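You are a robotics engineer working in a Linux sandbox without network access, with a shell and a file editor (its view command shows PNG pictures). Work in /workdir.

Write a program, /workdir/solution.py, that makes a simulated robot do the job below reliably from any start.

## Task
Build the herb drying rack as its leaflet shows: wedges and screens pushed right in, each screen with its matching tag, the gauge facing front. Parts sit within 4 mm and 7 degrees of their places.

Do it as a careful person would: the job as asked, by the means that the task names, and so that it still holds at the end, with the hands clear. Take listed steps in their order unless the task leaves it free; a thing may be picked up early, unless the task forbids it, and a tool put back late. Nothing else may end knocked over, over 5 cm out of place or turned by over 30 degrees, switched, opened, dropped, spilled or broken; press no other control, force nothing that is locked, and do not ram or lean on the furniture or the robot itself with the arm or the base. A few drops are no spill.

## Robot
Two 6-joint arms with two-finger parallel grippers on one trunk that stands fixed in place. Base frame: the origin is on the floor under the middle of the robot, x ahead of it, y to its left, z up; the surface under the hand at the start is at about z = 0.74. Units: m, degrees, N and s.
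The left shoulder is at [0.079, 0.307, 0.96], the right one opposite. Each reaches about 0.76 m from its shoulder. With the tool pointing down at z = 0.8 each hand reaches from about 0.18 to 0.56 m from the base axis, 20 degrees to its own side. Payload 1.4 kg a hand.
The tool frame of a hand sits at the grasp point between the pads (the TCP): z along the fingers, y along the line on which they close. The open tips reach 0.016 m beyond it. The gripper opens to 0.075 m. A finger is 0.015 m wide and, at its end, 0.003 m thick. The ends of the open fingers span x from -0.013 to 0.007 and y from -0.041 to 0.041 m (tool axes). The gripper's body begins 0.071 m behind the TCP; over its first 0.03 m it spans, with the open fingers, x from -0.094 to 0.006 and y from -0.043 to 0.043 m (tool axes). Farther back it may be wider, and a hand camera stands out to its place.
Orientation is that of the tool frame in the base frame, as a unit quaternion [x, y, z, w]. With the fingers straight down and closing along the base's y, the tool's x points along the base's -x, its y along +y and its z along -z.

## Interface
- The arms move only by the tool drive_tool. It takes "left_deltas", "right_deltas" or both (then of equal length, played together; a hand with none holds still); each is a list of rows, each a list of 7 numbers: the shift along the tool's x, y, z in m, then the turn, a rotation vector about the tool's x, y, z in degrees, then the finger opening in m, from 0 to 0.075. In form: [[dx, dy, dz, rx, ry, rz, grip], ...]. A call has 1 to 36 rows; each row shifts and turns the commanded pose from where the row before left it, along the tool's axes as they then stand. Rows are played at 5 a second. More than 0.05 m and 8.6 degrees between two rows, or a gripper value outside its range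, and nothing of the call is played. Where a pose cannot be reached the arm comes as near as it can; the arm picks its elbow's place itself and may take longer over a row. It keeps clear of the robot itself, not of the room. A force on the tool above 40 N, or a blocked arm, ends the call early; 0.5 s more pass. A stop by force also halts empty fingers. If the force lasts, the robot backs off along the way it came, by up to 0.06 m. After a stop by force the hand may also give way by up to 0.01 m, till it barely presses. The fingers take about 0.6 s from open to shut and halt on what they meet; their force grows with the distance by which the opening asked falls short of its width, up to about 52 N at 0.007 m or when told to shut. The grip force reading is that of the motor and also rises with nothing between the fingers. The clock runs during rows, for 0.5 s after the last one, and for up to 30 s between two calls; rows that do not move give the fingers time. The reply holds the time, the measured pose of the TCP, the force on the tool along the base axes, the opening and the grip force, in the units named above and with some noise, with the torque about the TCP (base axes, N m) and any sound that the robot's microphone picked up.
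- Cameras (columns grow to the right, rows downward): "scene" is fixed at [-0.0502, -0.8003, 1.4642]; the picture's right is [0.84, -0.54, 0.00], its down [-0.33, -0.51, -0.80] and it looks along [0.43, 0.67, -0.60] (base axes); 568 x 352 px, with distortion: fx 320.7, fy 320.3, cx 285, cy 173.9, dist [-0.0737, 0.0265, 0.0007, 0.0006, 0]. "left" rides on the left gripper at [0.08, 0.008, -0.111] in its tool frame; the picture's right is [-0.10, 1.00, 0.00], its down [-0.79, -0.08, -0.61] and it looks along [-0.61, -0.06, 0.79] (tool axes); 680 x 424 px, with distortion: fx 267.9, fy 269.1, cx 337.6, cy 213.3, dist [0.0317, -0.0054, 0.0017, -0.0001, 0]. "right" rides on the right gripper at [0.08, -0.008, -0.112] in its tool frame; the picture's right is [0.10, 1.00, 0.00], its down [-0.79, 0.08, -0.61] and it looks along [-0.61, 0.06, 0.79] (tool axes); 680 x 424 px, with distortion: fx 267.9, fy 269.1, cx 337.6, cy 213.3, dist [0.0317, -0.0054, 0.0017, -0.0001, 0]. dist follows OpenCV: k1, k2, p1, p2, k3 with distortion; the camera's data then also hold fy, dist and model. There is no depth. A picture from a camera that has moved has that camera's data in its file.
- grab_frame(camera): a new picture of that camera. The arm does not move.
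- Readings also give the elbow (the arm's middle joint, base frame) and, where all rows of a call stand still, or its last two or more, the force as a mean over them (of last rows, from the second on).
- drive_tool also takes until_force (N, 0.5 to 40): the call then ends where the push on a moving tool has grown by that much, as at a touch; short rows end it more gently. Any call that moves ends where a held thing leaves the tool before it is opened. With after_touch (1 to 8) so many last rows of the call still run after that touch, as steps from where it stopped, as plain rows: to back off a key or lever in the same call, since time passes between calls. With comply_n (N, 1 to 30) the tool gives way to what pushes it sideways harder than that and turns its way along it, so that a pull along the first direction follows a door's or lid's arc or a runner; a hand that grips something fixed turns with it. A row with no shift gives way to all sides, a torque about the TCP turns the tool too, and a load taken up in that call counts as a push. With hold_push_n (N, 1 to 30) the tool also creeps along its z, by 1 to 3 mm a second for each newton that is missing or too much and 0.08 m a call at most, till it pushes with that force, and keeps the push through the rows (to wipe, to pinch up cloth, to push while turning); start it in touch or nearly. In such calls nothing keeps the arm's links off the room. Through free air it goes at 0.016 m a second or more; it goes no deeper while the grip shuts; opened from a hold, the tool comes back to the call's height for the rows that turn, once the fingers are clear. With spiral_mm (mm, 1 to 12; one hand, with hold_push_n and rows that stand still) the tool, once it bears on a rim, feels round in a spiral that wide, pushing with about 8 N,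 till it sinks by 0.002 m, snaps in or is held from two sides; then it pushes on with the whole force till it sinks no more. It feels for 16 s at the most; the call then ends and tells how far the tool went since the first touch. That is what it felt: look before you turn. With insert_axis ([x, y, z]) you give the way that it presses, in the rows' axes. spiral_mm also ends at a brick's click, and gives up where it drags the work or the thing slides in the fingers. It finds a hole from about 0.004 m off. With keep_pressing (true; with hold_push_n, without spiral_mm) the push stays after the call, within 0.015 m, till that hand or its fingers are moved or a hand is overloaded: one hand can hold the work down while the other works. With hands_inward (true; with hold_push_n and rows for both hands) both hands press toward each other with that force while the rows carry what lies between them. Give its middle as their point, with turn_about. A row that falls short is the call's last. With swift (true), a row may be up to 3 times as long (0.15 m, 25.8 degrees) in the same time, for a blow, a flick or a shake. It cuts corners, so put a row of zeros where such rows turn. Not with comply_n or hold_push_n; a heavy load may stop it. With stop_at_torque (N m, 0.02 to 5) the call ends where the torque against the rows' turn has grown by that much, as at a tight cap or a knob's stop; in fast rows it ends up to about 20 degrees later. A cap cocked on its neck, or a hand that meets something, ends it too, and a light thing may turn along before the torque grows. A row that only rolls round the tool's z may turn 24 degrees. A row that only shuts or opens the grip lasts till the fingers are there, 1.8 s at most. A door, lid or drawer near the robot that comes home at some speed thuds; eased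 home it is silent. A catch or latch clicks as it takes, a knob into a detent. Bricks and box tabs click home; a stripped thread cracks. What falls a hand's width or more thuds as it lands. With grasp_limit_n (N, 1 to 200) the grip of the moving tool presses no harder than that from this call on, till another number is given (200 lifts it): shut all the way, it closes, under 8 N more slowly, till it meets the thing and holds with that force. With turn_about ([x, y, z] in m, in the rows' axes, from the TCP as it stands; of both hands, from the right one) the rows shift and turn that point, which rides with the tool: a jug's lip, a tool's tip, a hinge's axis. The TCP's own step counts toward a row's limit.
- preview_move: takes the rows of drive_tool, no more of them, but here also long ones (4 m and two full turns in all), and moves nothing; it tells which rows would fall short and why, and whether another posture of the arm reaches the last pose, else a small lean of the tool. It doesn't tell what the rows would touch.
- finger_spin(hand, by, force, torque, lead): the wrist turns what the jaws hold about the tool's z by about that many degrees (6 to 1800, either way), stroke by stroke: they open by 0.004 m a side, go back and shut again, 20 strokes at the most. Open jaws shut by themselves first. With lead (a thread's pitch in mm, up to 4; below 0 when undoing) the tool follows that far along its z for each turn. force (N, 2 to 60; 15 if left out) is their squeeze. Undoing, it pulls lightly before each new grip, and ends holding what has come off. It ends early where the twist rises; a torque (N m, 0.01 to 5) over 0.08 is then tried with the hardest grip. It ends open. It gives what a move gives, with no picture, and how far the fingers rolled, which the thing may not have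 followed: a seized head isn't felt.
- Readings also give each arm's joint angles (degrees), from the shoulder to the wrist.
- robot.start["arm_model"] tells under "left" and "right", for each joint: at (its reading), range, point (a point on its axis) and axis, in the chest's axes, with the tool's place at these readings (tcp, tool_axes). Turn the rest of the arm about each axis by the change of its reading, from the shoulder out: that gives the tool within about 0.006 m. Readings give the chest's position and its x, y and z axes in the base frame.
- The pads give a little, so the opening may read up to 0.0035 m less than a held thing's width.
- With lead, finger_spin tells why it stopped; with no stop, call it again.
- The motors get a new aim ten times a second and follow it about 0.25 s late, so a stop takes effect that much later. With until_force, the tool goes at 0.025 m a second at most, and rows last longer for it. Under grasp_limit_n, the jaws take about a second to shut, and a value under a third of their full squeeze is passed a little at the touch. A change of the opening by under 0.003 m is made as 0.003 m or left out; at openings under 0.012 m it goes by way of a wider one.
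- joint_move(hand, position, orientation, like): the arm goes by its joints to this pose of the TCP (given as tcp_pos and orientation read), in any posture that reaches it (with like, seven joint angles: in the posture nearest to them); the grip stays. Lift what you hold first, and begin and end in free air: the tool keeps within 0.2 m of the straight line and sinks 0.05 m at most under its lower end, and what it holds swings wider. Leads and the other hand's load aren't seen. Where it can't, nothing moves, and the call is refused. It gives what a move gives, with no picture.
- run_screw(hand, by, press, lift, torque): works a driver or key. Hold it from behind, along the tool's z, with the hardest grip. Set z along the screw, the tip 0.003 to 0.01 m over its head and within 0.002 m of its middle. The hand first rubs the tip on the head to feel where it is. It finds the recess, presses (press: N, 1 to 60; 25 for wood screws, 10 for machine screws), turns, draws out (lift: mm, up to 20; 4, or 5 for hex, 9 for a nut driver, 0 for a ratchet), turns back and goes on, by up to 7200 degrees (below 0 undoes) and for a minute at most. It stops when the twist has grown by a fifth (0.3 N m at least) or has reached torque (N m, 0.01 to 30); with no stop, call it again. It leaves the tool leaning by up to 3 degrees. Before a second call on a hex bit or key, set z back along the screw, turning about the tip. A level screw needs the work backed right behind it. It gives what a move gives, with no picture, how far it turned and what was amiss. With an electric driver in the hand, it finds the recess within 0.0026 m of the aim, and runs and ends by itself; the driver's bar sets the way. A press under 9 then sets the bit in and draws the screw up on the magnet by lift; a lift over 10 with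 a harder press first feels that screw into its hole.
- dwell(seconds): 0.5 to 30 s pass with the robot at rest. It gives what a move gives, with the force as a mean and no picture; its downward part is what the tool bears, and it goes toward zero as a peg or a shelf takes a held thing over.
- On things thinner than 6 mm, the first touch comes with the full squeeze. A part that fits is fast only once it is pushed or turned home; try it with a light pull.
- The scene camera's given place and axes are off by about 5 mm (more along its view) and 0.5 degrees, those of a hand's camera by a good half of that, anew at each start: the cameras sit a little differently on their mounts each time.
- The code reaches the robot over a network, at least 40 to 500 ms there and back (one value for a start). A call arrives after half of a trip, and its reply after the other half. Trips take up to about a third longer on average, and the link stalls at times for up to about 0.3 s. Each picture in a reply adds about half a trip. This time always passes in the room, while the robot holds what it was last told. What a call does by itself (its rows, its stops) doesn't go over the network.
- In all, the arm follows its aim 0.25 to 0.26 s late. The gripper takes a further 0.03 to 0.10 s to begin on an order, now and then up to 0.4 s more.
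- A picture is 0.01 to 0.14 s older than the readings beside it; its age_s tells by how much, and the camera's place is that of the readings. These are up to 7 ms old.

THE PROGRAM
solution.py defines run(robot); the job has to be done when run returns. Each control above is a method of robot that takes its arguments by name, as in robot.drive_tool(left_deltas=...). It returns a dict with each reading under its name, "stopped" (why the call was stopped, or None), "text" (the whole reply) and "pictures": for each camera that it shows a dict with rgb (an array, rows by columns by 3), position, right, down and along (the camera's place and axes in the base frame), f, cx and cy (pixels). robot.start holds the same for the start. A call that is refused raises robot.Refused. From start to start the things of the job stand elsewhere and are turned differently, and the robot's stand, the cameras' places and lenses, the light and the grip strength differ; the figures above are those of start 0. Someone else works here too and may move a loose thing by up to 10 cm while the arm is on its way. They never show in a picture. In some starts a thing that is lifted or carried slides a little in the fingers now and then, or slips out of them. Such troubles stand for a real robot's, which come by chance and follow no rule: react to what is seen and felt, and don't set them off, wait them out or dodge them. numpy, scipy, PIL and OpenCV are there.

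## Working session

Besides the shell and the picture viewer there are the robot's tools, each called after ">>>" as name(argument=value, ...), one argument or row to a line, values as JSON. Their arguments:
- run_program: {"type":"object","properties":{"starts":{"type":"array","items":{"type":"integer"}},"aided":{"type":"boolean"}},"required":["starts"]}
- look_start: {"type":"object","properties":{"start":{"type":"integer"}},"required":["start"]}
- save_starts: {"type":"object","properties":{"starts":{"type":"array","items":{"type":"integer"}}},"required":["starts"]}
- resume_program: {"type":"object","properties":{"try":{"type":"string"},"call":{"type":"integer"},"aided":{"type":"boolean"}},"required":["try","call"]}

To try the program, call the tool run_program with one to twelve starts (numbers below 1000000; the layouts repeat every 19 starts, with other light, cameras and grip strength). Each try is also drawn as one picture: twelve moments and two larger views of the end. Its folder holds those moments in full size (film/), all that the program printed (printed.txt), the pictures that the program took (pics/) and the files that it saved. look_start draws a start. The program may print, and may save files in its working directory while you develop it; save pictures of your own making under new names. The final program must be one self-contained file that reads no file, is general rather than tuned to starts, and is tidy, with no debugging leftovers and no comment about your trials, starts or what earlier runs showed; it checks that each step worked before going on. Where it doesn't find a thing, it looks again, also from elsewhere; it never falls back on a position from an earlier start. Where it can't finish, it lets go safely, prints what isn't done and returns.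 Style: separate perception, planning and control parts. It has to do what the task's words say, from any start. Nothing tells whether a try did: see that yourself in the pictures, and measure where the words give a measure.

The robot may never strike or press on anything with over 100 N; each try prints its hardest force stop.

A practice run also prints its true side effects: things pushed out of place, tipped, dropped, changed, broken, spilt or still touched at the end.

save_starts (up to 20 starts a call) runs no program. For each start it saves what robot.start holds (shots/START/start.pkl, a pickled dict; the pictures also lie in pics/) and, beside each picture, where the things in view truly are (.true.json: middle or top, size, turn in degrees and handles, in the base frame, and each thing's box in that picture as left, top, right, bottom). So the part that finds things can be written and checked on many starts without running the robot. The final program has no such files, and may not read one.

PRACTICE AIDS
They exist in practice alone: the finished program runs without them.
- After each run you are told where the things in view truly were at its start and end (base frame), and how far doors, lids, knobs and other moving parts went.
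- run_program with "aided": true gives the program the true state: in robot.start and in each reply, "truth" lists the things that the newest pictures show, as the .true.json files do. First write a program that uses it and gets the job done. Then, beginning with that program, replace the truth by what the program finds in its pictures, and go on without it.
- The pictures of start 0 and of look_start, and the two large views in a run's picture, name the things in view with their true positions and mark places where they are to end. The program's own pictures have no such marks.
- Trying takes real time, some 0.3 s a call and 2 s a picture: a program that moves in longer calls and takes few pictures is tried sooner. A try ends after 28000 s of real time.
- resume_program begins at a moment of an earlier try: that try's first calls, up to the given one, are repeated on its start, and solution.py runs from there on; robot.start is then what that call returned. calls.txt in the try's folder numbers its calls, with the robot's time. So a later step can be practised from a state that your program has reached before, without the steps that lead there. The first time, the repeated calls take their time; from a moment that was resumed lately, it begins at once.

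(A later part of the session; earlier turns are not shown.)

```bash
cd /workdir; cat src/70_scout.py; cat src/46_find.py
```

```text
# ==================================================================================================
# Task: looking round
# ==================================================================================================

# Poses for the first pictures, in the robot's frame: y of the left and of the right hand, and pitch.
LOOKOUTS = ((0.14, -0.2, 12), (0.05, -0.28, 20), (0.22, -0.1, 11), (0.1, -0.24, 28))
SCAN_HEIGHT = 110 * MM
CLOSE_HEIGHT = 80 * MM


class NoView(Setback):
    """No camera can be brought to where it would show something."""


class Scout:
    """Moves the hand cameras to find things and to measure them."""

    def __init__(self, rig):
        self.rig, self.world = rig, rig.world

    def look(self, arm, grip_unknown=False):
        picture = self.rig.picture(arm)
        self.world.fuse(picture, grip_unknown)
        return picture

    def sees(self, arm, part, least_extent=0, least_score=LIKELY_THERE):
        picture = self.look(arm)
        return picture.score_of(part) > least_score and picture.fits[part].extent > least_extent

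    def still_lies(self, arm, part):
        """Whether a part is where it was; a long one that has been shifted along itself still fits fairly well."""
        picture = self.look(arm)
        if LIKELY_THERE < picture.score_of(part) < SURELY_THERE and not part.shape.small:
            return not shows_elsewhere(self.world, part, picture)
        return picture.score_of(part) > LIKELY_THERE

    def take_view(self, spaces, foci, distances, worth, lowest=0.0, shunned=()):
        """Moves a camera to the best view that can be reached, and returns its arm."""
        for _ in range(3):
            for arm, joints in ranked_views(self.world, spaces, foci, distances, worth, lowest, shunned)[:3]:
                if self.rig.try_travel(arm, joints):
                    return arm
            distances, shunned = (distances[0], 1.3 * distances[1]), shunned[1:]
        raise NoView("there is no place to look from")

    def both_spaces(self):
        return {arm: Space(self.world, arm) for arm in self.world.arms if self.world.load_of(arm) is None}

    def find_board(self):
        """Looks at the board from high up, till both cameras agree with one place for it."""
        world, first_belief = self.world, self.world.estimate.belief()
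        for *sideways, pitch in LOOKOUTS:
            world.estimate.restore(first_belief)
            goals = [solve_joints(invert(ARM_ROOTS[arm.side]) @ aimed_tool((0.3, y, 1.05), 0.0, pitch * DEG))
                     for arm, y in zip(world.arms, sideways)]
            for arm, goal in [*zip(world.arms, goals)] * 2:
                if length(goal - arm.joints) > 3 * DEG:
                    self.rig.try_travel(arm, goal)
            pictures = [self.look(arm) for arm in world.arms]
            if all(p.matched and p.fits[world.board].edges > 0.5 and p.fits[world.base].edges > 0.4 for p in pictures):
                return pictures
        raise Setback("the work board was not found")

    def scan(self, near=None, reach=0.15):
        """Pictures that together show the work area, or the reach around a point, from above."""
        world = self.world
        grid = area_grid(20 * MM)
        points = np.column_stack([grid, Ground(world, None, 0.0 if near is None else near[2]).under(grid) + 5 * MM])
        needs = np.where(near_board(world, grid), 1.0, 0.3) if near is None else np.maximum(1 - length(grid - near[:2]) / reach, 0)
        whole, pictures = needs.sum(), []
        while len(pictures) < 2 or (len(pictures) < 9 and needs.sum() > 0.25 * whole):
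            foci = points[world.rng.choice(len(points), 200, p=needs ** 2 / (needs ** 2).sum())]
            arm = self.take_view(self.both_spaces(), foci, (0.26, 0.36), covering_worth(points, needs), SCAN_HEIGHT)
            pictures.append(self.look(arm))
            needs = needs * (1 - 0.8 * sharpness(Sight(world, arm), arm.camera.pose, points))
        return [picture for picture in pictures if picture.matched]

    def view_of(self, part, shunned=(), arms=None):
        """Moves a camera to where it can best measure a part that lies somewhere; returns its arm."""
        world = self.world
        question = point_rows(transform(part.pose, box_corners(part.shape.bounds))) @ part.jacobian(world.estimate.size)
        worth = measuring_worth(world, [part, world.board, world.base], question)
        spaces = {arm: space for arm, space in self.both_spaces().items() if arms is None or arm in arms}
        return self.take_view(spaces, part.centre, np.array([0.15, 0.2]) + part.shape.radius / 2, worth, CLOSE_HEIGHT, shunned)

    def examine(self, part, pose, pictures):
        """Looks closely where a part is supposed to lie, and takes it as known if it is seen there."""
        close = []
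        while len(close) < 4:
            self.world.estimate.reset(part, None, pose, LYING_ASKEW)
            part.known = True
            arm = self.view_of(part, [picture.pose[:3, 3] for picture in close])
            part.known = False
            close.append(self.look(arm))
            fit = best_place(self.world, part, close, pictures, part.centre)
            pose, enough = part.pose, len(close) >= 1 + part.shape.small
            if fit.edges < HARDLY_THERE or (enough and fit.score > SURELY_THERE):
                break
        part.known = fit.edges > HARDLY_THERE and fit.score > LIKELY_THERE
        return part.known

    def find(self, part, pictures, near=None, reach=0.15):
        """Tries the likeliest places for a part that some pictures suggest."""
        part.known = False
        centres = [near] if near is None or near[2] < 50 * MM else [near, near * (1, 1, 0)]
        places = [place for centre in centres if pictures for place in lying_places(self.world, part, pictures, centre, reach)]
        places.sort(key=lambda place: -place[1])
        return any(self.examine(part, pose, pictures) for pose, _, _ in distinct_places(places, 2, 50 * MM))

    def search(self, part):
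        """Looks for a part that isn't where it was thought to be, in ever wider circles; returns whether it was found."""
        circles = [(part.lost_at, reach) for reach in (0.13, 0.25) if part.lost_at is not None] + 2 * [(None, None)]
        for arm in self.world.arms:
            self.rig.rise(arm)
        self.world.searching = True
        try:
            return any(self.find(part, self.scan(*circle), *circle) for circle in circles)
        finally:
            self.world.searching = False

    def inspect(self, part, most_views=4, shunned=()):
        """Measures how a part lies in its seat; returns whether it was seen there.  That takes the less
        evidence the more often it has been sought in vain elsewhere."""
        world, eyes, holders = self.world, list(shunned), self.world.holders_of(part.seat)
        for _ in range(most_views):
            rows = point_rows(transform(part.pose, box_corners(part.shape.bounds)))
            worth = measuring_worth(world, {part, *holders, world.base}, rows @ world.estimate.relative_jacobian(part, holders[0]))
            arm = self.take_view(self.both_spaces(), part.centre, np.array([0.14, 0.2]) + part.shape.radius / 2, worth, shunned=eyes)
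            if self.sees(arm, part, least_score=LIKELY_THERE - 0.05 * part.seat.vain_searches):
                return True
            eyes.append(arm.camera.pose[:3, 3])
        return False

    def find_in_hand(self, part):
        """Has the other hand's camera look, with an open mind, how a part sits in the fingers."""
        pictures = []
        with suppress(NoView):
            while len(pictures) < 3 and all(picture.score_of(part) < SURELY_THERE for picture in pictures):
                self.world.doubt_grip(part, not pictures)
                pictures.append(self.look(self.view_of(part, [picture.pose[:3, 3] for picture in pictures]), grip_unknown=True))

    def survey(self):
        """Finds the board and as many of the parts as show up."""
        world = self.world
        pictures = self.find_board()
        for name, poses in HOLDER_POSES.items():
            parts = [part for part in world.parts if part.name == name]
            for part, pose in zip(parts, poses) if len(parts) == len(poses) else ():
                world.estimate.reset(part, None, pose, IN_HOLDER)
                part.known = True
        pictures += self.scan()
        for _ in range(3):
            missing = [part for part in world.parts if not part.known]
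            missing.sort(key=lambda part: -np.prod(np.ptp(part.shape.corners, axis=0)))
            if all([self.find(part, pictures) for part in missing]):
                break
            pictures = self.scan()
        world.searching = False


# ==================================================================================================
# Perception: finding parts that lie about
# ==================================================================================================

TABLE_LEVEL = -BOARD_THICKNESS * MM
WORK_AREA = np.array([[-260, -600], [260, 520]]) * MM
LYING_FLAT = spread((2, 2, 0.15), (0.2, 0.2, 3))
LYING_ASKEW = spread(2, 4)
IN_HOLDER = spread((0.8, 0.8, 0.4), (0.3, 0.3, 1))
PICTURES_PER_POSE = 4


class Ground:
    """The heights of all that a loose part could lie on, as far as it begins below a ceiling.  Outlines
    are drawn a little too narrow, or else generously."""
    CELL = 2 * MM

    def __init__(self, world, part, ceiling=0.0, generous=False):
        self.origin = WORK_AREA[0] - 0.15
        self.heights = np.full(((WORK_AREA[1] + 0.15 - self.origin) / self.CELL).astype(int), TABLE_LEVEL, np.float32)
        solids = [transform(body.pose, box_corners(box)) for body in world.bodies for box in body.shape.boxes
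                  if body.known and body is not part and not body.held]
        for corners in sorted(solids, key=lambda corners: corners[:, 2].max()):
            if corners[:, 2].min() < max(ceiling, 30 * MM):
                outline = np.rint((corners[:, :2] - self.origin) / self.CELL).astype(np.int32)[:, ::-1]
                cv2.fillConvexPoly(self.heights, cv2.convexHull(outline), float(corners[:, 2].max()))
        self.heights = cv2.dilate(self.heights, np.ones((7, 7))) if generous else cv2.erode(self.heights, np.ones((3, 3)))

    def under(self, points):
        cells = np.clip(np.rint((points[..., :2] - self.origin) / self.CELL).astype(int), 0, np.array(self.heights.shape) - 1)
        return self.heights[cells[..., 0], cells[..., 1]]

    def dropped(self, points, poses):
        """The poses, raised or lowered till one of some points on them touches."""
        points = applied(poses[:, :3], np.pad(points, ((0, 0), (0, 1)), constant_values=1))
        return shifted(poses, (self.under(points) - points[..., 2]).max(-1)[..., None] * Z)


def area_grid(spacing):
    return np.stack(np.meshgrid(*(np.arange(low, high, spacing) for low, high in WORK_AREA.T)), -1).reshape(-1, 2)


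def near_board(world, places):
    return (np.abs(places) < world.board.shape.bounds[0, 3:5] + 40 * MM).all(1)


def colour_map(shape, pictures, places, ground):
    """How much some pictures show a shape's paints over places on the ground."""
    levels = [place_of(pose, shape.mass_centre)[2] for pose, _ in shape.rests]
    results, paints = [], np.unique(shape.sketch[1][0].labels)
    for level in (min(levels), min(max(levels), 30 * MM)):
        points = np.column_stack([places, ground.under(places) + level])
        totals, counts = np.zeros(len(places)), np.ones(len(places))
        for picture in pictures:
            local = transform(invert(picture.pose), points)
            totals += np.max([picture.paint_evidence(paint, local, 2, shape.small) for paint in paints], 0)
            counts += picture.shows(points)
        results.append(totals / counts)
    return np.max(results, 0)


def view_scores(shape, poses, pictures, sigma):
    """How well a shape at many poses explains the pictures that show each pose best."""
    centres = place_of(poses, shape.centre)
    weights = np.array([p.shows(centres) * np.minimum(0.25 / length(centres - p.pose[:3, 3]), 1) ** 2 for p in pictures])
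    weights[weights < np.sort(weights, 0)[-min(len(pictures), PICTURES_PER_POSE)]] = 0
    scores = np.zeros(len(poses))
    for picture, weight in zip(pictures, weights):
        if weight.any():
            scores[weight > 0] += weight[weight > 0] * match_scores(shape, poses[weight > 0], picture, sigma)
    return scores / (weights.sum(0) + 0.35)


def lying_places(world, part, pictures, near=None, reach=0.15):
    """Poses in which a part might lie, best first, each with its score and the spread to give it.
    The search covers the whole work area, or the reach around and below a point.  A part that has gone
    missing may have fallen, and so lie in more ways than one that was laid out."""
    shape, rng, fallen = part.shape, world.rng, part.lost_at is not None
    ground = Ground(world, part, 0.0 if near is None else near[2])
    twins = np.array([other.centre for other in world.parts if other.kind is part.kind and other.known]).reshape(-1, 3)
    ways = [(pose, steady) for pose, steady in shape.rests if pose[2, 2] > 0.99 or fallen or not part.kind.level]
    rests, supports = np.array([pose for pose, _ in ways]), shape.probes[:90]
    likelihoods = np.array([steady + 20 * DEG * shape.small + 40 * DEG * (pose[2, 2] > 0.99) for pose, steady in ways])
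    large, places = not shape.small, area_grid(5 * MM)
    if near is not None:
        places = places[np.argsort(length(places - near[:2]))[:int(np.pi * (reach / (5 * MM)) ** 2)]]
    odds = np.exp((4 if large else 6) * colour_map(shape, pictures, places, ground))
    odds *= np.where(ground.under(places) > 1 * MM, 0.7 if fallen else 0.1, 1) * np.where(near_board(world, places), 1, 0.2)
    count = min(16000, 3000 + 7000 * fallen + 12 * len(places)) if large else min(30000, 16000 + 6 * len(places))
    samples = np.column_stack([places[rng.choice(len(places), count, p=odds / odds.sum())] + rng.normal(0, 3 * MM, (count, 2)),
                               rng.normal(0, DEG, (count, 2)) * rng.choice([0, 0, 4, 10 * fallen] if large else [0, 0, 18], (count, 1)),
                               rng.uniform(-np.pi, np.pi, count),
                               rng.choice(len(rests), count, p=likelihoods / likelihoods.sum())])

    def poses_of(rows, lean=1):
        upright = turn(Z, rows[:, 4]) @ rests[np.rint(rows[:, 5]).astype(int)]
        leaning = turn(X, lean * rows[:, 2]) @ turn(Y, lean * rows[:, 3]) @ upright
        return ground.dropped(supports, shifted(leaning, np.pad(rows[:, :2], ((0, 0), (0, 1)))))

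    def score(rows, sigma):
        poses = poses_of(rows)
        raised = place_of(poses, shape.mass_centre)[:, 2] - rests[np.rint(rows[:, 5]).astype(int), 2] @ [*shape.mass_centre, 1]
        taken = (length((place_of(poses, shape.centre)[:, None] - twins) * (1, 1, 0.5)) < 22 * MM).any(1)
        return (view_scores(shape, poses, pictures, sigma) - taken - (0.04 if fallen else 0.12) * (raised > 6 * MM)
                - 0.08 * length(rows[:, 2:4]))

    widths = np.array([15 * MM, 15 * MM, 2 * DEG, 2 * DEG, 12 * DEG, 1e-6] if large else
                      [7 * MM, 7 * MM, 6 * DEG, 6 * DEG, 25 * DEG, 1e-6])
    sigmas = [8, 8, 8, 4, 4, 4, 2, 2, 2, 2] if large else [4, 4, 2, 2, 2, 2, 1, 1, 1, 1]
    rows, scores = climb_peaks(score, samples, widths, sigmas, rng, 10 + count // 600)
    result = []
    for pose, flat, value in zip(poses_of(rows), poses_of(rows, 0), scores):
        under = ground.under(transform(flat, shape.mass_centre + 8 * MM * sphere_directions(12)))
        shift, lean = gap_between(pose, flat)
        level = np.ptp(under) < 1 * MM and shift < 6 * MM and lean < (1.5 if fallen and large else 8) * DEG
        result.append((flat, value, LYING_FLAT) if level else (pose, value, LYING_ASKEW))
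    for pose in HOLDER_POSES.get(part.name, ()):
        if near is None or length(pose[:2, 3] - near[:2]) < reach:
            result.append((pose, view_scores(shape, pose[None], pictures, 2)[0] + 0.1, IN_HOLDER))
    return sorted(result, key=lambda place: -place[1])


def distinct_places(places, count, distance, angle=np.pi):
    """The first few places of a list that differ from each other by a distance or an angle."""
    result = []
    for place in places:
        gaps = [gap_between(place[0], other[0]) for other in result]
        if len(result) < count and all(shift > distance or turned > angle for shift, turned in gaps):
            result.append(place)
    return result


def shows_elsewhere(world, part, picture):
    """Whether a picture shows a lying part clearly better somewhere near than where it is thought to be."""
    belief, (pose, _, spreads) = world.estimate.belief(), lying_places(world, part, [picture], part.centre, 0.11)[0]
    fit = world.lay_on([picture], part, pose, spreads)
    world.estimate.restore(belief)
    return fit.score > picture.fits[part].score + CLEARLY_BETTER


def best_place(world, part, close, others, near):
    """Lays a part where it best explains some close pictures of the ground near a point; returns that fit."""
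    part.known = False
    places = distinct_places(lying_places(world, part, close + others, near, 35 * MM), 4, 4 * MM, 12 * DEG)
    scores = [world.lay_on(close, part, pose, spreads).score + 0.3 * score for pose, score, spreads in places]
    pose, _, spreads = places[np.argmax(scores)]
    return world.lay_on(close, part, pose, spreads)
```

```bash
cd /workdir; ./lg 049_start121 40 125 | cut -c1-200 | head -70; sed -n 40,130p runs/050_start226/calls.txt | cut -c1-60 | paste - - | head -50
```

```text
c40 pic 20 right OK 0.98 
c40 board (428.5 -138.8 752.3|-0.6 0 0)
c40 rack base True (75.6 -0.3 0|0 0 0) truth c40 d=[1.1 -0.9 0.3] yaw -91 (est -91) tilt 0
c40 side frame True (90.2 337.4 22.0|0.4 -0.2 0) truth c40 d=[-0.2 -0.2 -0.3] yaw 89 (est -90) tilt 0
c40 side frame True (90.5 393.4 21.8|-180.0 0.3 0.1) truth c40 d=[0.6 -0.4 -0.5] yaw -91 (est 89) tilt 0
c40 top bar True (49.8 -330.2 0|-90.0 -0.1 0) truth c40 d=[-0.2 -0.5 0.3] yaw -1 (est -181) tilt 0
c40 wedge True (-95.5 -73.7 0.1|-161.0 0.5 0) truth c40 d=[-0.1 -0.6 0.3] yaw 18 (est -252) tilt 0
c40 wedge True (117.0 -392.0 -0.2|27.8 -0.1 -0.1) truth c40 d=[0.4 -1. 0. ] yaw -153 (est -63) tilt 0
c40 nettle screen True (-91.7 -204.8 0.4|-75.1 0 -0.2) truth c40 d=[-0.5 -0.3 0.6] yaw -165 (est -166) tilt 0
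c40 nettle tag True (-115.3 333.7 4.9|-0.2 0.3 0.1) truth c33 d=[-0.3 -0.9 0.1] yaw -91 (est -91) tilt 0
c40 calendula screen True (83.4 204.9 0.1|0 -0.1 0) truth c40 d=[0.6 -0.8 0.3] yaw -91 (est -91) tilt 0
c40 calendula tag True (-115.3 395.7 4.8|-0.7 0.1 0) truth c33 d=[0.4 -1. -0. ] yaw -91 (est -91) tilt 0
c40 lavender screen True (-77.2 204.8 0|0.2 0 0) truth c40 d=[0.1 -1.3 0.2] yaw -91 (est -90) tilt 0
c40 lavender tag True (-44.9 333.9 4.5|0.2 0.1 0) truth c33 d=[0.1 -0.4 -0.3] yaw -91 (est -90) tilt 0
c40 chamomile screen True (82.7 -205.2 -0.1|0.1 0 0) truth c40 d=[0.6 -0.9 0.2] yaw -91 (est -91) tilt 0
c40 chamomile tag True (-45.3 395.5 5.1|-0.2 0 -0.1) truth c33 d=[0.3 -0.8 0.4] yaw -91 (est -91) tilt 0
c40 gauge True (-117.3 -438.3 -7.2|78.7 -0.1 64.2) truth c40 d=[-0.5 -0.5 0.4] yaw -13 (est -12) tilt 63
c40 ==== STEP right frame
c40 plan side frame l8 c0.17 (78.5 337.4 192.9|0.5 -85.2 -0.2) > (64.6 -72.3 197.0|0 -85.0 0) short 0
c40 plan side frame l8 c2.09 (58.2 393.6 190.7|0.4 -80.3 -0.4) > (-51.0 105.9 299.9|-128.8 -9.2 70.8) short 0
c40 take side frame
c43 pic 21 left OK 0.74 sidf 0.70/0.3/1018
c43 shows_elsewhere side frame
c43 !! Setback the side frame isn't where it was
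c43 recover 
c46 locate side frame [right frame]
c46 search side frame
c46 scan 0.1300
c48 pic 22 left OK 0.68 sidf 0.16/0.7/1557
c50 pic 23 left OK 0.75 
c50 find side frame 0.1300
c50 examine side frame (90.0 337.0 22.0|0 0 0)
c52 pic 24 left OK 0.44 
c52 plan side frame r8 c0.18 (79.2 337.3 193.2|0.4 -85.0 -0.4) > (64.5 -72.4 197.0|0 -85.0 0) short 0
c52 plan side frame l8 c2.07 (59.8 393.3 191.7|0 -25.2 0) > (17.1 275.8 155.6|-134.2 -67.6 68.4) short 0
c52 take side frame
c57 pic 25 right OK 0.89 sidf 0.88/0.3/1060
c59 settle err [-1. 0.5 1.2] f [-1.0, -1.3, 0] 
c61 settle err [-0.4 -0.2 -0.1] f [0.3, 0.1, 0.7] 
c62 width 7.5 force 53
c64 settle err [0.2 0.2 -1.1] f [1.3, 3.1, -0.5] 
c65 pic 26 right OK 0.79 sidf 0.54/0.2/1162
c65 ERR side [-1.1 0.8 15.4] tilt 1/1
c66 pic 27 right OK 0.76 sidf 0.52/0.2/1180
c66 ERR side [0.1 0.8 15.5] tilt 1/1
c66 insert side frame
c67 travel err [0.5 -0.5 -0.5] f [0.7, 0.8, -1.2] 
c67 observe 
c68 pic 28 right OK 0.48 sidf 0.48/0.5/1175
c68 ERR side [-0.7 0.2 15.5] tilt 0/0
c69 MEM 393
c70 pic 29 left OK 0.53 sidf 0.46/0.5/4034
c70 in hand moved [15.3 -0.6 1.8 -0.3 -0.2 0.4]
c70 hover 
c73 settle err [-0.8 0.7 -2. ] f [2.8, 0.2, -2.3] rem 23.0/18 side [-3. -1.8 -0. -3. -3.1 0. ]
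c73 observe 
c74 pic 30 right OK 0.87 sidf 0.87/0.3/1077
c76 pic 31 left OK 0.88 sidf 0.77/0.2/3045
c76 seek 
c78 settle err [-0.1 0.1 -0.1] f [0.5, -0.7, -1.0] rem 25.0/18 side [-0.3 -0.9 0. -0.3 -1. -0.1]
c87 settle err [-0.1 -0.3 -0.5] f [0.5, -0.6, -1.0] rem 20.1/18 side [0.2 -1.2 -0.1 0.2 -0.9 0. ]
c88 glide err [0.6 -0.4 -1.4] f [0.3, 1.0, 0] rem 13.8/18 side [-1.1 -0.4 0. -1.1 -0.4 -0.6]
c88 advance 
c89 glide err [0.2 -0.4 0.6] f [0.4, 0.7, 0.3] rem 0.8/18 side [-1.5 -0.7 0. -1.5 -0.8 -0.6]
c90 glide err [-0.1 -0.7 -0.6] f [0.4, -0.4, -0.7] rem -0.4/18 side [-1.9 -0.9 0. -1.9 -1. -0.6]
c91 relax err [0.4 -0.7 0.8] f [2.0, 1.3, -0.6] rem 0.4/18 side [-1. -0.7 0. -1. -0.8 -0.4]
c94 pic 32 right OK 0.73 sidf 0.73/0.4/973
c94 sits_right side frame
c96 pic 33 left OK 0.77 sidf 0.66/0.6/3160
c96 SEATED right frame off (-0.3 -0.1 0.1|-0.1 -0.2 0.1) nominal (-0.3 -0.1 0.1|-0.1 -0.2 0.1)
40 97.9 s grab_frame	41 105.7 s drive_tool
42 105.8 s grab_frame	43 110.8 s drive_tool
44 110.9 s grab_frame	45 117.7 s drive_tool
46 117.8 s grab_frame	47 122.0 s drive_tool
48 122.0 s grab_frame	49 128.4 s drive_tool
50 133.1 s drive_tool	51 133.2 s grab_frame
52 135.4 s dwell	53 139.5 s drive_tool
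54 143.7 s drive_tool	55 148.5 s drive_tool
56 148.6 s grab_frame	57 154.5 s drive_tool
58 154.6 s grab_frame	59 158.9 s drive_tool
60 159.0 s grab_frame	61 170.9 s drive_tool
62 171.0 s grab_frame	63 172.4 s drive_tool
64 174.7 s drive_tool	65 175.4 s drive_tool
66 176.3 s drive_tool	67 177.1 s drive_tool
68 177.9 s drive_tool	69 178.7 s drive_tool
70 179.5 s drive_tool	71 180.3 s drive_tool
72 181.2 s drive_tool	73 183.0 s drive_tool
74 186.2 s drive_tool	75 186.3 s grab_frame
76 195.3 s drive_tool	77 196.9 s dwell
78 198.2 s drive_tool	79 199.6 s drive_tool
80 200.5 s joint_move	81 204.5 s drive_tool
82 205.4 s joint_move	83 207.8 s drive_tool
84 212.3 s drive_tool	85 212.4 s grab_frame
86 216.5 s drive_tool	87 216.6 s grab_frame
88 222.3 s drive_tool	89 222.5 s grab_frame
90 227.7 s drive_tool	91 227.8 s grab_frame
92 232.5 s drive_tool	93 232.6 s grab_frame
94 236.9 s drive_tool	95 237.0 s grab_frame
96 243.2 s drive_tool	97 243.3 s grab_frame
98 252.0 s drive_tool	99 252.1 s grab_frame
100 259.8 s drive_tool	101 261.2 s drive_tool
102 261.3 s grab_frame	103 263.6 s drive_tool
104 267.1 s drive_tool	105 267.9 s drive_tool
106 269.7 s drive_tool	107 273.0 s drive_tool
108 273.9 s drive_tool	109 274.0 s grab_frame
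110 280.8 s drive_tool	111 280.9 s grab_frame
112 286.9 s drive_tool	113 286.9 s grab_frame
114 293.4 s drive_tool	115 293.5 s grab_frame
116 297.7 s drive_tool	117 297.8 s grab_frame
118 302.7 s drive_tool	119 303.5 s drive_tool
120 304.3 s drive_tool	121 305.1 s drive_tool
122 305.9 s drive_tool	123 306.7 s drive_tool
124 307.6 s drive_tool	125 308.3 s drive_tool
126 309.1 s drive_tool	127 310.8 s dwell
128 315.9 s drive_tool	129 322.2 s drive_tool
130 322.3 s grab_frame	
```

```bash
cd /workdir; cat dev/mo.py | head -30; ls runs/050_start226/pics/*.png | sed 's/.*\///' | tr '\n' ' '; echo; ls runs/050_start210/pics/*.png | sed 's/.*\///' | head -70| tr '\n' ' '; grep -n dwell runs/050_start210/calls.txt | head; grep -n dwell runs/050_start226/calls.txt | head -8; cat dev/run_steps.py
```

```text
"""mo.py cols scale RUN_start:n ... : overlays of several runs -> v/a.png"""
import sys,cv2,numpy as np
cols,sc=int(sys.argv[1]),float(sys.argv[2])
ims=[cv2.resize(cv2.imread('/workdir/runs/%s/o_%03d.jpg'%(a.split(':')[0].replace('_','_start'),int(a.split(':')[1]))),None,fx=sc,fy=sc,interpolation=cv2.INTER_AREA) for a in sys.argv[3:]]
while len(ims)%cols: ims.append(ims[0]*0)
cv2.imwrite('/workdir/v/a.png',np.vstack([np.hstack(ims[i:i+cols]) for i in range(0,len(ims),cols)]))
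000_left.png 000_right.png 000_scene.png 004_left.png 005_right.png 008_right.png 010_left.png 013_left.png 015_right.png 018_left.png 020_right.png 023_left.png 025_right.png 028_left.png 031_left.png 033_right.png 036_right.png 039_right.png 041_right.png 045_right.png 048_right.png 051_right.png 053_right.png 056_right.png 058_right.png 061_right.png 063_right.png 067_left.png 074_left.png 077_left.png 079_left.png 082_left.png 096_left.png 108_left.png 110_left.png 113_left.png 115_left.png 117_left.png 120_left.png 122_left.png 125_left.png 128_left.png 136_left.png 138_left.png 141_right.png 143_left.png 145_right.png 160_right.png 163_left.png 166_right.png 172_left.png 174_right.png 190_left.png 194_left.png 197_left.png 203_left.png 205_left.png 207_left.png 209_left.png 211_left.png 214_left.png 216_left.png 218_left.png 220_left.png 223_left.png 225_right.png 227_left.png 229_right.png 231_left.png 233_right.png 236_left.png 238_left.png 240_right.png 242_left.png 244_left.png 247_right.png 249_left.png 251_right.png 253_left.png 255_right.png 257_left.png 259_right.png 262_right.png 267_left.png 269_left.png 272_left.png 274_left.png 276_left.png 278_left.png 280_left.png 282_left.png 285_left.png 287_left.png 289_left.png 291_left.png 293_right.png 295_left.png 298_right.png 300_left.png 302_right.png 304_left.png 306_right.png 308_left.png 310_right.png 312_right.png 315_left.png 317_right.png 319_right.png 321_left.png 323_left.png 325_left.png 327_right.png 329_right.png 332_right.png 337_left.png 339_left.png 341_left.png 343_left.png 346_left.png 348_left.png 350_left.png 352_left.png 354_left.png 356_left.png 358_left.png 360_left.png 362_right.png 365_left.png 367_left.png 369_right.png 371_right.png 373_left.png 375_right.png 377_right.png 379_right.png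 382_right.png 384_left.png 386_right.png 388_left.png 390_right.png 392_left.png 394_right.png 396_right.png 398_right.png 402_right.png 
000_left.png 000_right.png 000_scene.png 003_left.png 004_right.png 007_left.png 010_right.png 012_left.png 015_right.png 017_left.png 020_right.png 023_left.png 026_right.png 029_left.png 032_left.png 035_right.png 038_right.png 041_right.png 044_right.png 047_right.png 049_right.png 052_right.png 055_right.png 059_left.png 072_left.png 075_left.png 077_left.png 080_left.png 082_left.png 085_left.png 088_left.png 103_left.png 112_right.png 114_right.png 117_right.png 122_left.png 126_right.png 137_right.png 139_right.png 143_left.png 146_right.png 148_left.png 160_right.png 162_left.png 166_left.png 172_left.png 175_left.png 184_left.png 202_left.png 204_left.png 206_left.png 210_left.png 225_left.png 227_left.png 229_left.png 234_left.png 251_left.png 253_left.png 255_left.png 257_left.png 260_left.png 275_left.png 278_left.png 280_left.png 283_left.png 298_left.png 300_left.png 302_left.png 305_left.png 320_left.png 44:44 118.0 s dwell
48:48 129.8 s dwell
81:81 208.2 s dwell
134:134 345.6 s dwell
143:143 373.6 s dwell
159:159 400.9 s dwell
180:180 451.6 s dwell
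204:204 504.9 s dwell
227:227 555.3 s dwell
248:248 601.6 s dwell
52:52 135.4 s dwell
77:77 196.9 s dwell
127:127 310.8 s dwell
165:165 392.1 s dwell
224:224 545.6 s dwell
289:289 719.3 s dwell
359:359 908.5 s dwell
364:364 937.7 s dwell
class _Stop(Exception): pass
def run(robot):
    robot=_begin(robot)
    if CK: rig=_restore(CK,robot); world=rig.world
    else: world=World(robot.start); rig=Rig(robot,world)
    _keep_start(); b=Builder(rig); trusted={s for s in world.seats if s.done}; begun=set(trusted); nm=b.next_move; n0=len(begun)
    def next_move():
        seat=next(s for s in world.seats if not s.done)
        if seat in trusted: trusted.remove(seat); seat.done=True; return
        if seat not in begun:
            if len(begun)-n0>=STEPS: raise _Stop()
            if not begun: _report(world)
            begun.add(seat); _log('==== STEP',seat.name); _checkpoint(rig,'%02d'%world.seats.index(seat))
        try: nm()
        except ValueError: _log(_tb.format_exc()[-1500:]); raise
    b.next_move=next_move; gt=b.go_through_steps
    def go(): r=gt(); _log('==== ROUND',r); _checkpoint(rig,'round'); return r
    b.go_through_steps=go
    try:
        b.build(); undone=[s.name for s in world.seats if not s.done]; ok=b.clear_hands(); print('UNDONE' if undone else 'BUILT',undone[:1],ok); _log('==== END',undone[:1],ok)
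    except _Stop: _checkpoint(rig,'stop')
    except Exception: _log(_tb.format_exc()[-1500:]); print("CRASH")
    import resource; _report(world); _log('MEM',resource.getrusage(resource.RUSAGE_SELF).ru_maxrss//1024); _profile()
```

```bash
cd /workdir; cat > dev/mp.py <<'E'
"""mp.py cols scale RUN_start n n ... : plain pictures -> v/a.png"""
import sys,cv2,glob,numpy as np
cols,sc=int(sys.argv[1]),float(sys.argv[2]); ims=[]
for n in sys.argv[4:]:
    f=glob.glob('/workdir/runs/%s/pics/%03d_*.png'%(sys.argv[3].replace('_','_start'),int(n)))[0]
    im=cv2.resize(cv2.imread(f),None,fx=sc,fy=sc,interpolation=cv2.INTER_AREA); cv2.putText(im,f.split('/')[-1][:-4],(4,16),0,.5,(0,255,255),1); ims.append(im)
while len(ims)%cols: ims.append(ims[0]*0)
cv2.imwrite('/workdir/v/a.png',np.vstack([np.hstack(ims[i:i+cols]) for i in range(0,len(ims),cols)]))
E
python3 dev/mp.py 4 0.55 050_226 125 128 136 138 141 143 145 160 163 166 172 174
```

```text
(no output)
```

View /workdir/v/a.png

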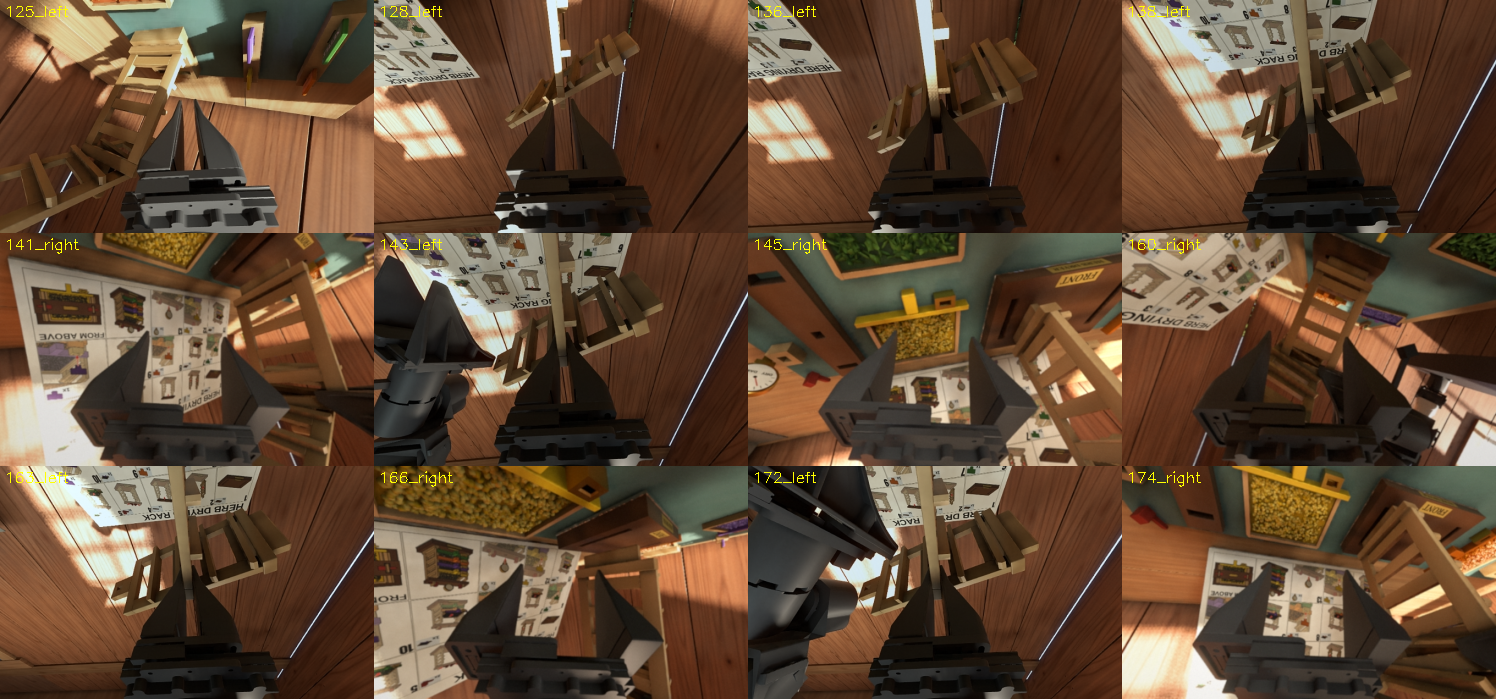

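```bash
cd /workdir; python3 dev/mp.py 4 0.55 050_226 67 74 77 79 82 96 108 110 113 115 117 120
```

```text
(no output)
```

View /workdir/v/a.png

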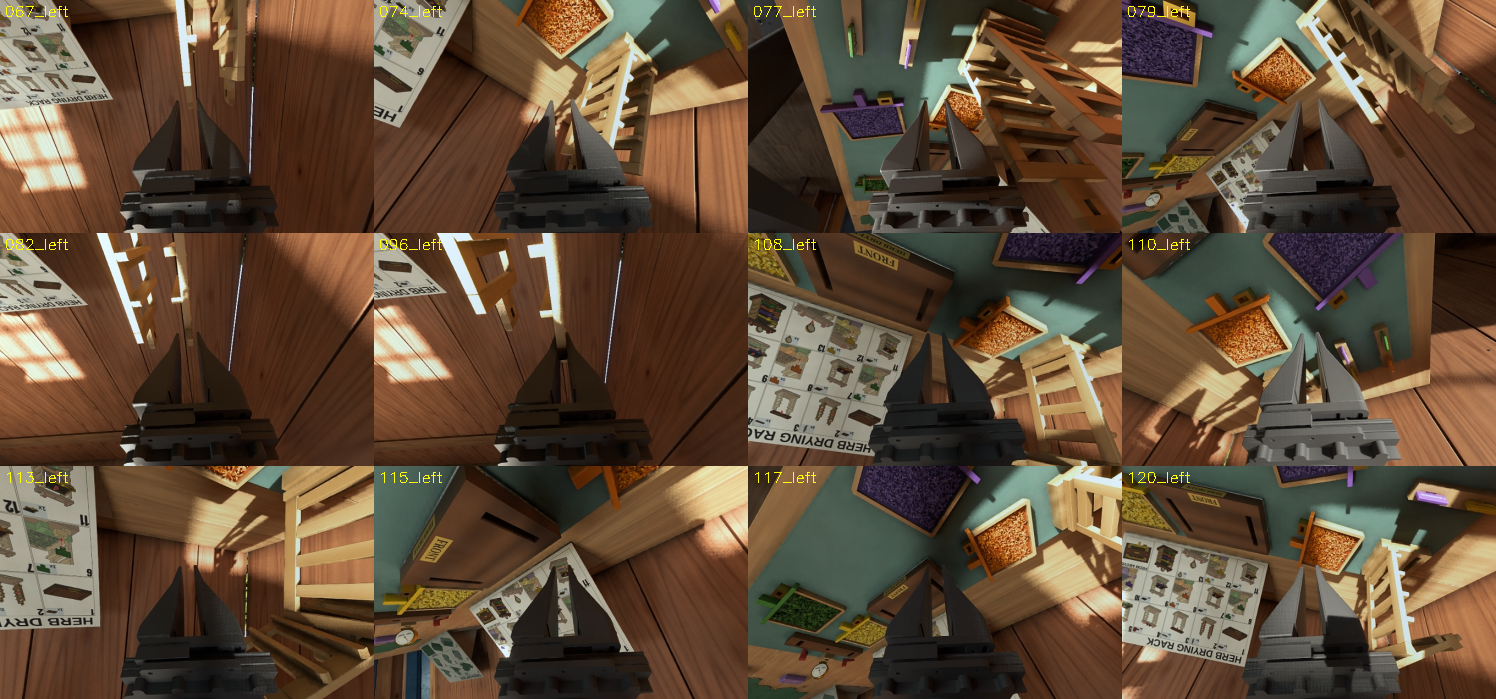

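```bash
cd /workdir; ./db - "STEPS=2"; python3 dev/mp.py 4 0.55 050_210 59 72 75 77 80 82 85 88 103 112 114 117 122 126 137 139
```

```text
CK=None;STEPS=14;STEPS=2
imports
```

View /workdir/v/a.png

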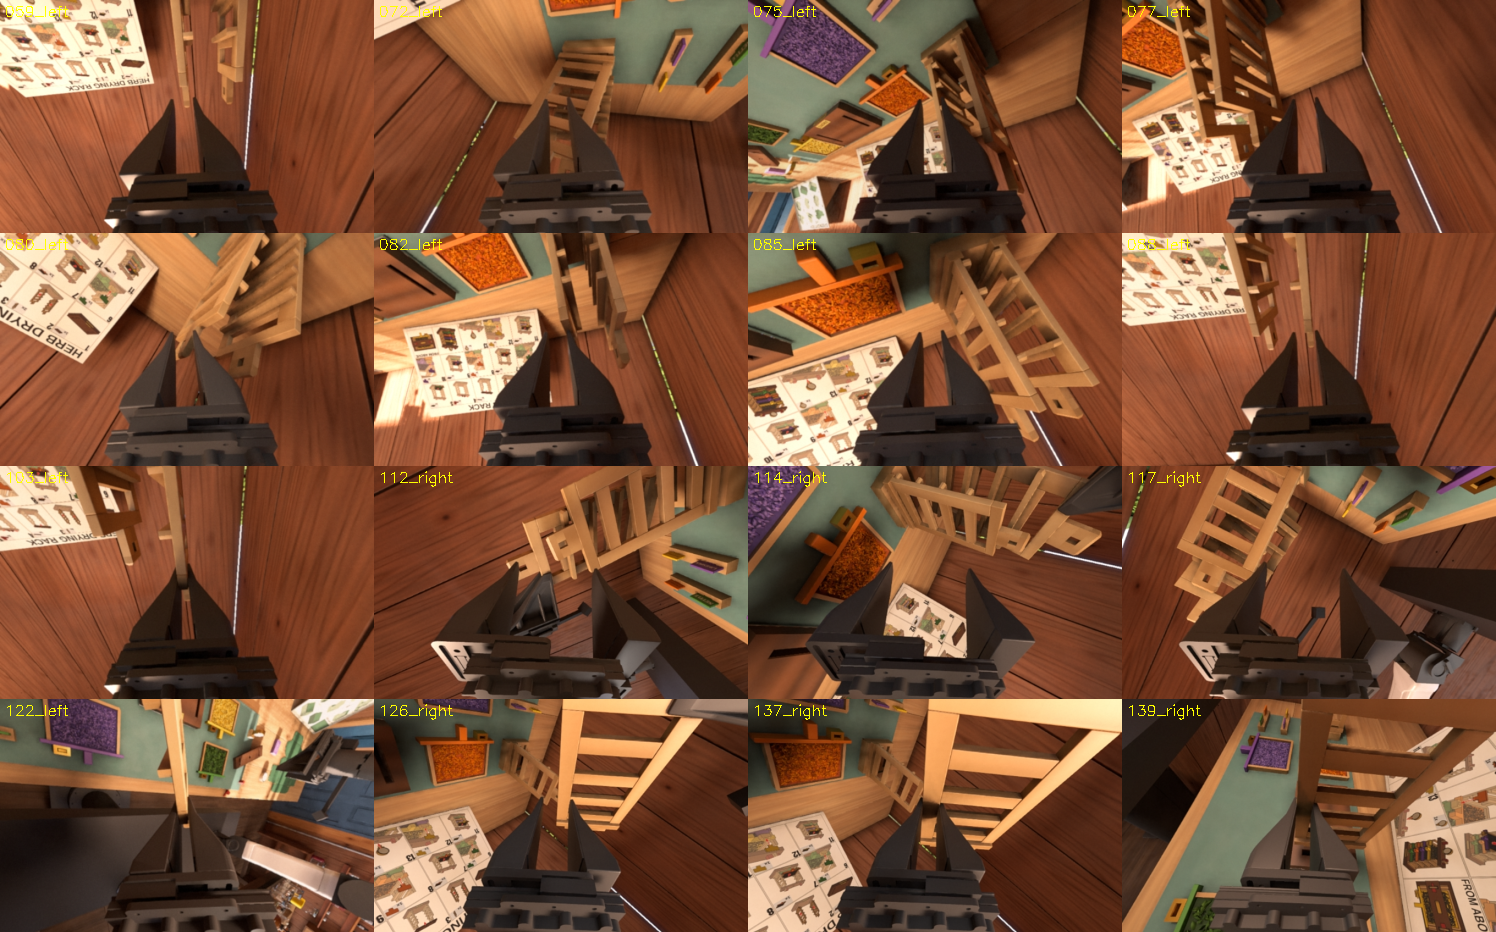

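>>> run_program(
  starts=[210,226],
  aided=true,
)

```text
start 210: the program ran to its end; ended at 264 s after 119 calls; force stops 0; side effects: none; picture: runs/051_start210/film.png
truly, at the start (base frame, m): side frame middle [0.495, 0.283, 0.872], turned -90.0 degrees; side frame middle [0.496, 0.231, 0.872], turned 90.0 degrees; top bar middle [0.398, -0.528, 0.76], turned 117.0 degrees; wedge key middle [0.217, -0.454, 0.747], turned -32.0 degrees; wedge key middle [0.279, -0.533, 0.764], turned 67.0 degrees; humidity gauge middle [0.486, -0.503, 0.788], turned -90.0 degrees; nettle screen middle [0.328, -0.313, 0.76], turned -90.0 degrees; nettle tag middle [0.291, 0.226, 0.771], turned -90.0 degrees; calendula screen middle [0.488, 0.097, 0.76], turned -90.0 degrees; calendula tag middle [0.29, 0.288, 0.771], turned -90.0 degrees; lavender screen middle [0.328, 0.097, 0.76], turned -90.0 degrees; lavender tag middle [0.361, 0.226, 0.771], turned -90.0 degrees; chamomile screen middle [0.488, -0.313, 0.76], turned -90.0 degrees; chamomile tag middle [0.36, 0.288, 0.771], turned -90.0 degrees; teal work board middle [0.406, -0.108, 0.757], turned -90.0 degrees; rack base middle [0.481, -0.108, 0.765], turned -90.0 degrees
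truly, at the end (base frame, m): side frame middle [0.48, -0.038, 0.876], turned -90.0 degrees; side frame middle [0.48, -0.178, 0.876], turned 90.0 degrees; top bar middle [0.398, -0.528, 0.76], turned 117.0 degrees; wedge key middle [0.217, -0.454, 0.747], turned -32.0 degrees; wedge key middle [0.279, -0.533, 0.764], turned 67.0 degrees; humidity gauge middle [0.486, -0.503, 0.788], turned -90.0 degrees; nettle screen middle [0.328, -0.313, 0.76], turned -90.0 degrees; calendula screen middle [0.488, 0.097, 0.76], turned -90.0 degrees; lavender screen middle [0.328, 0.097, 0.76], turned -90.0 degrees; lavender tag middle [0.361, 0.226, 0.771], turned -90.0 degrees; chamomile screen middle [0.488, -0.313, 0.76], turned -90.0 degrees; teal work board middle [0.406, -0.108, 0.757], turned -90.0 degrees; rack base middle [0.481, -0.108, 0.765], turned -90.0 degrees; herb drying rack leaflet middle [0.744, -0.098, 0.873], turned -98.0 degrees

start 226: the program ran to its end; ended at 262 s after 115 calls; force stops 0; side effects: none; picture: runs/051_start226/film.png
truly, at the start (base frame, m): side frame middle [0.618, 0.338, 0.872], turned -97.0 degrees; side frame middle [0.612, 0.287, 0.872], turned 83.0 degrees; top bar middle [0.496, -0.373, 0.76], turned -7.0 degrees; wedge key middle [0.451, -0.437, 0.764], turned -66.0 degrees; wedge key middle [0.592, -0.456, 0.764], turned -161.0 degrees; humidity gauge middle [0.52, -0.474, 0.783], turned -147.0 degrees; nettle screen middle [0.383, -0.235, 0.76], turned -97.0 degrees; nettle tag middle [0.408, 0.305, 0.771], turned -97.0 degrees; calendula screen middle [0.607, 0.161, 0.76], turned -12.0 degrees; calendula tag middle [0.415, 0.367, 0.771], turned -97.0 degrees; lavender screen middle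 [0.408, 0.144, 0.76], turned -168.0 degrees; lavender tag middle [0.477, 0.297, 0.771], turned -97.0 degrees; chamomile screen middle [0.542, -0.253, 0.76], turned -97.0 degrees; chamomile tag middle [0.485, 0.359, 0.771], turned -97.0 degrees; teal work board middle [0.484, -0.04, 0.757], turned -97.0 degrees; rack base middle [0.559, -0.048, 0.765], turned -97.0 degrees
truly, at the end (base frame, m): side frame middle [0.567, 0.021, 0.876], turned -96.0 degrees; side frame middle [0.55, -0.118, 0.876], turned 84.0 degrees; top bar middle [0.496, -0.373, 0.76], turned -7.0 degrees; wedge key middle [0.451, -0.437, 0.764], turned -66.0 degrees; wedge key middle [0.592, -0.456, 0.764], turned -161.0 degrees; humidity gauge middle [0.52, -0.474, 0.783], turned -147.0 degrees; nettle screen middle [0.383, -0.235, 0.76], turned -97.0 degrees; calendula screen middle [0.607, 0.161, 0.76], turned -12.0 degrees; lavender screen middle [0.408, 0.144, 0.76], turned -168.0 degrees; chamomile screen middle [0.542, -0.253, 0.76], turned -97.0 degrees; teal work board middle [0.484, -0.04, 0.757], turned -97.0 degrees; rack base middle [0.559, -0.048, 0.765], turned -97.0 degrees; herb drying rack leaflet middle [0.775, -0.209, 0.873], turned -97.0 degrees
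```

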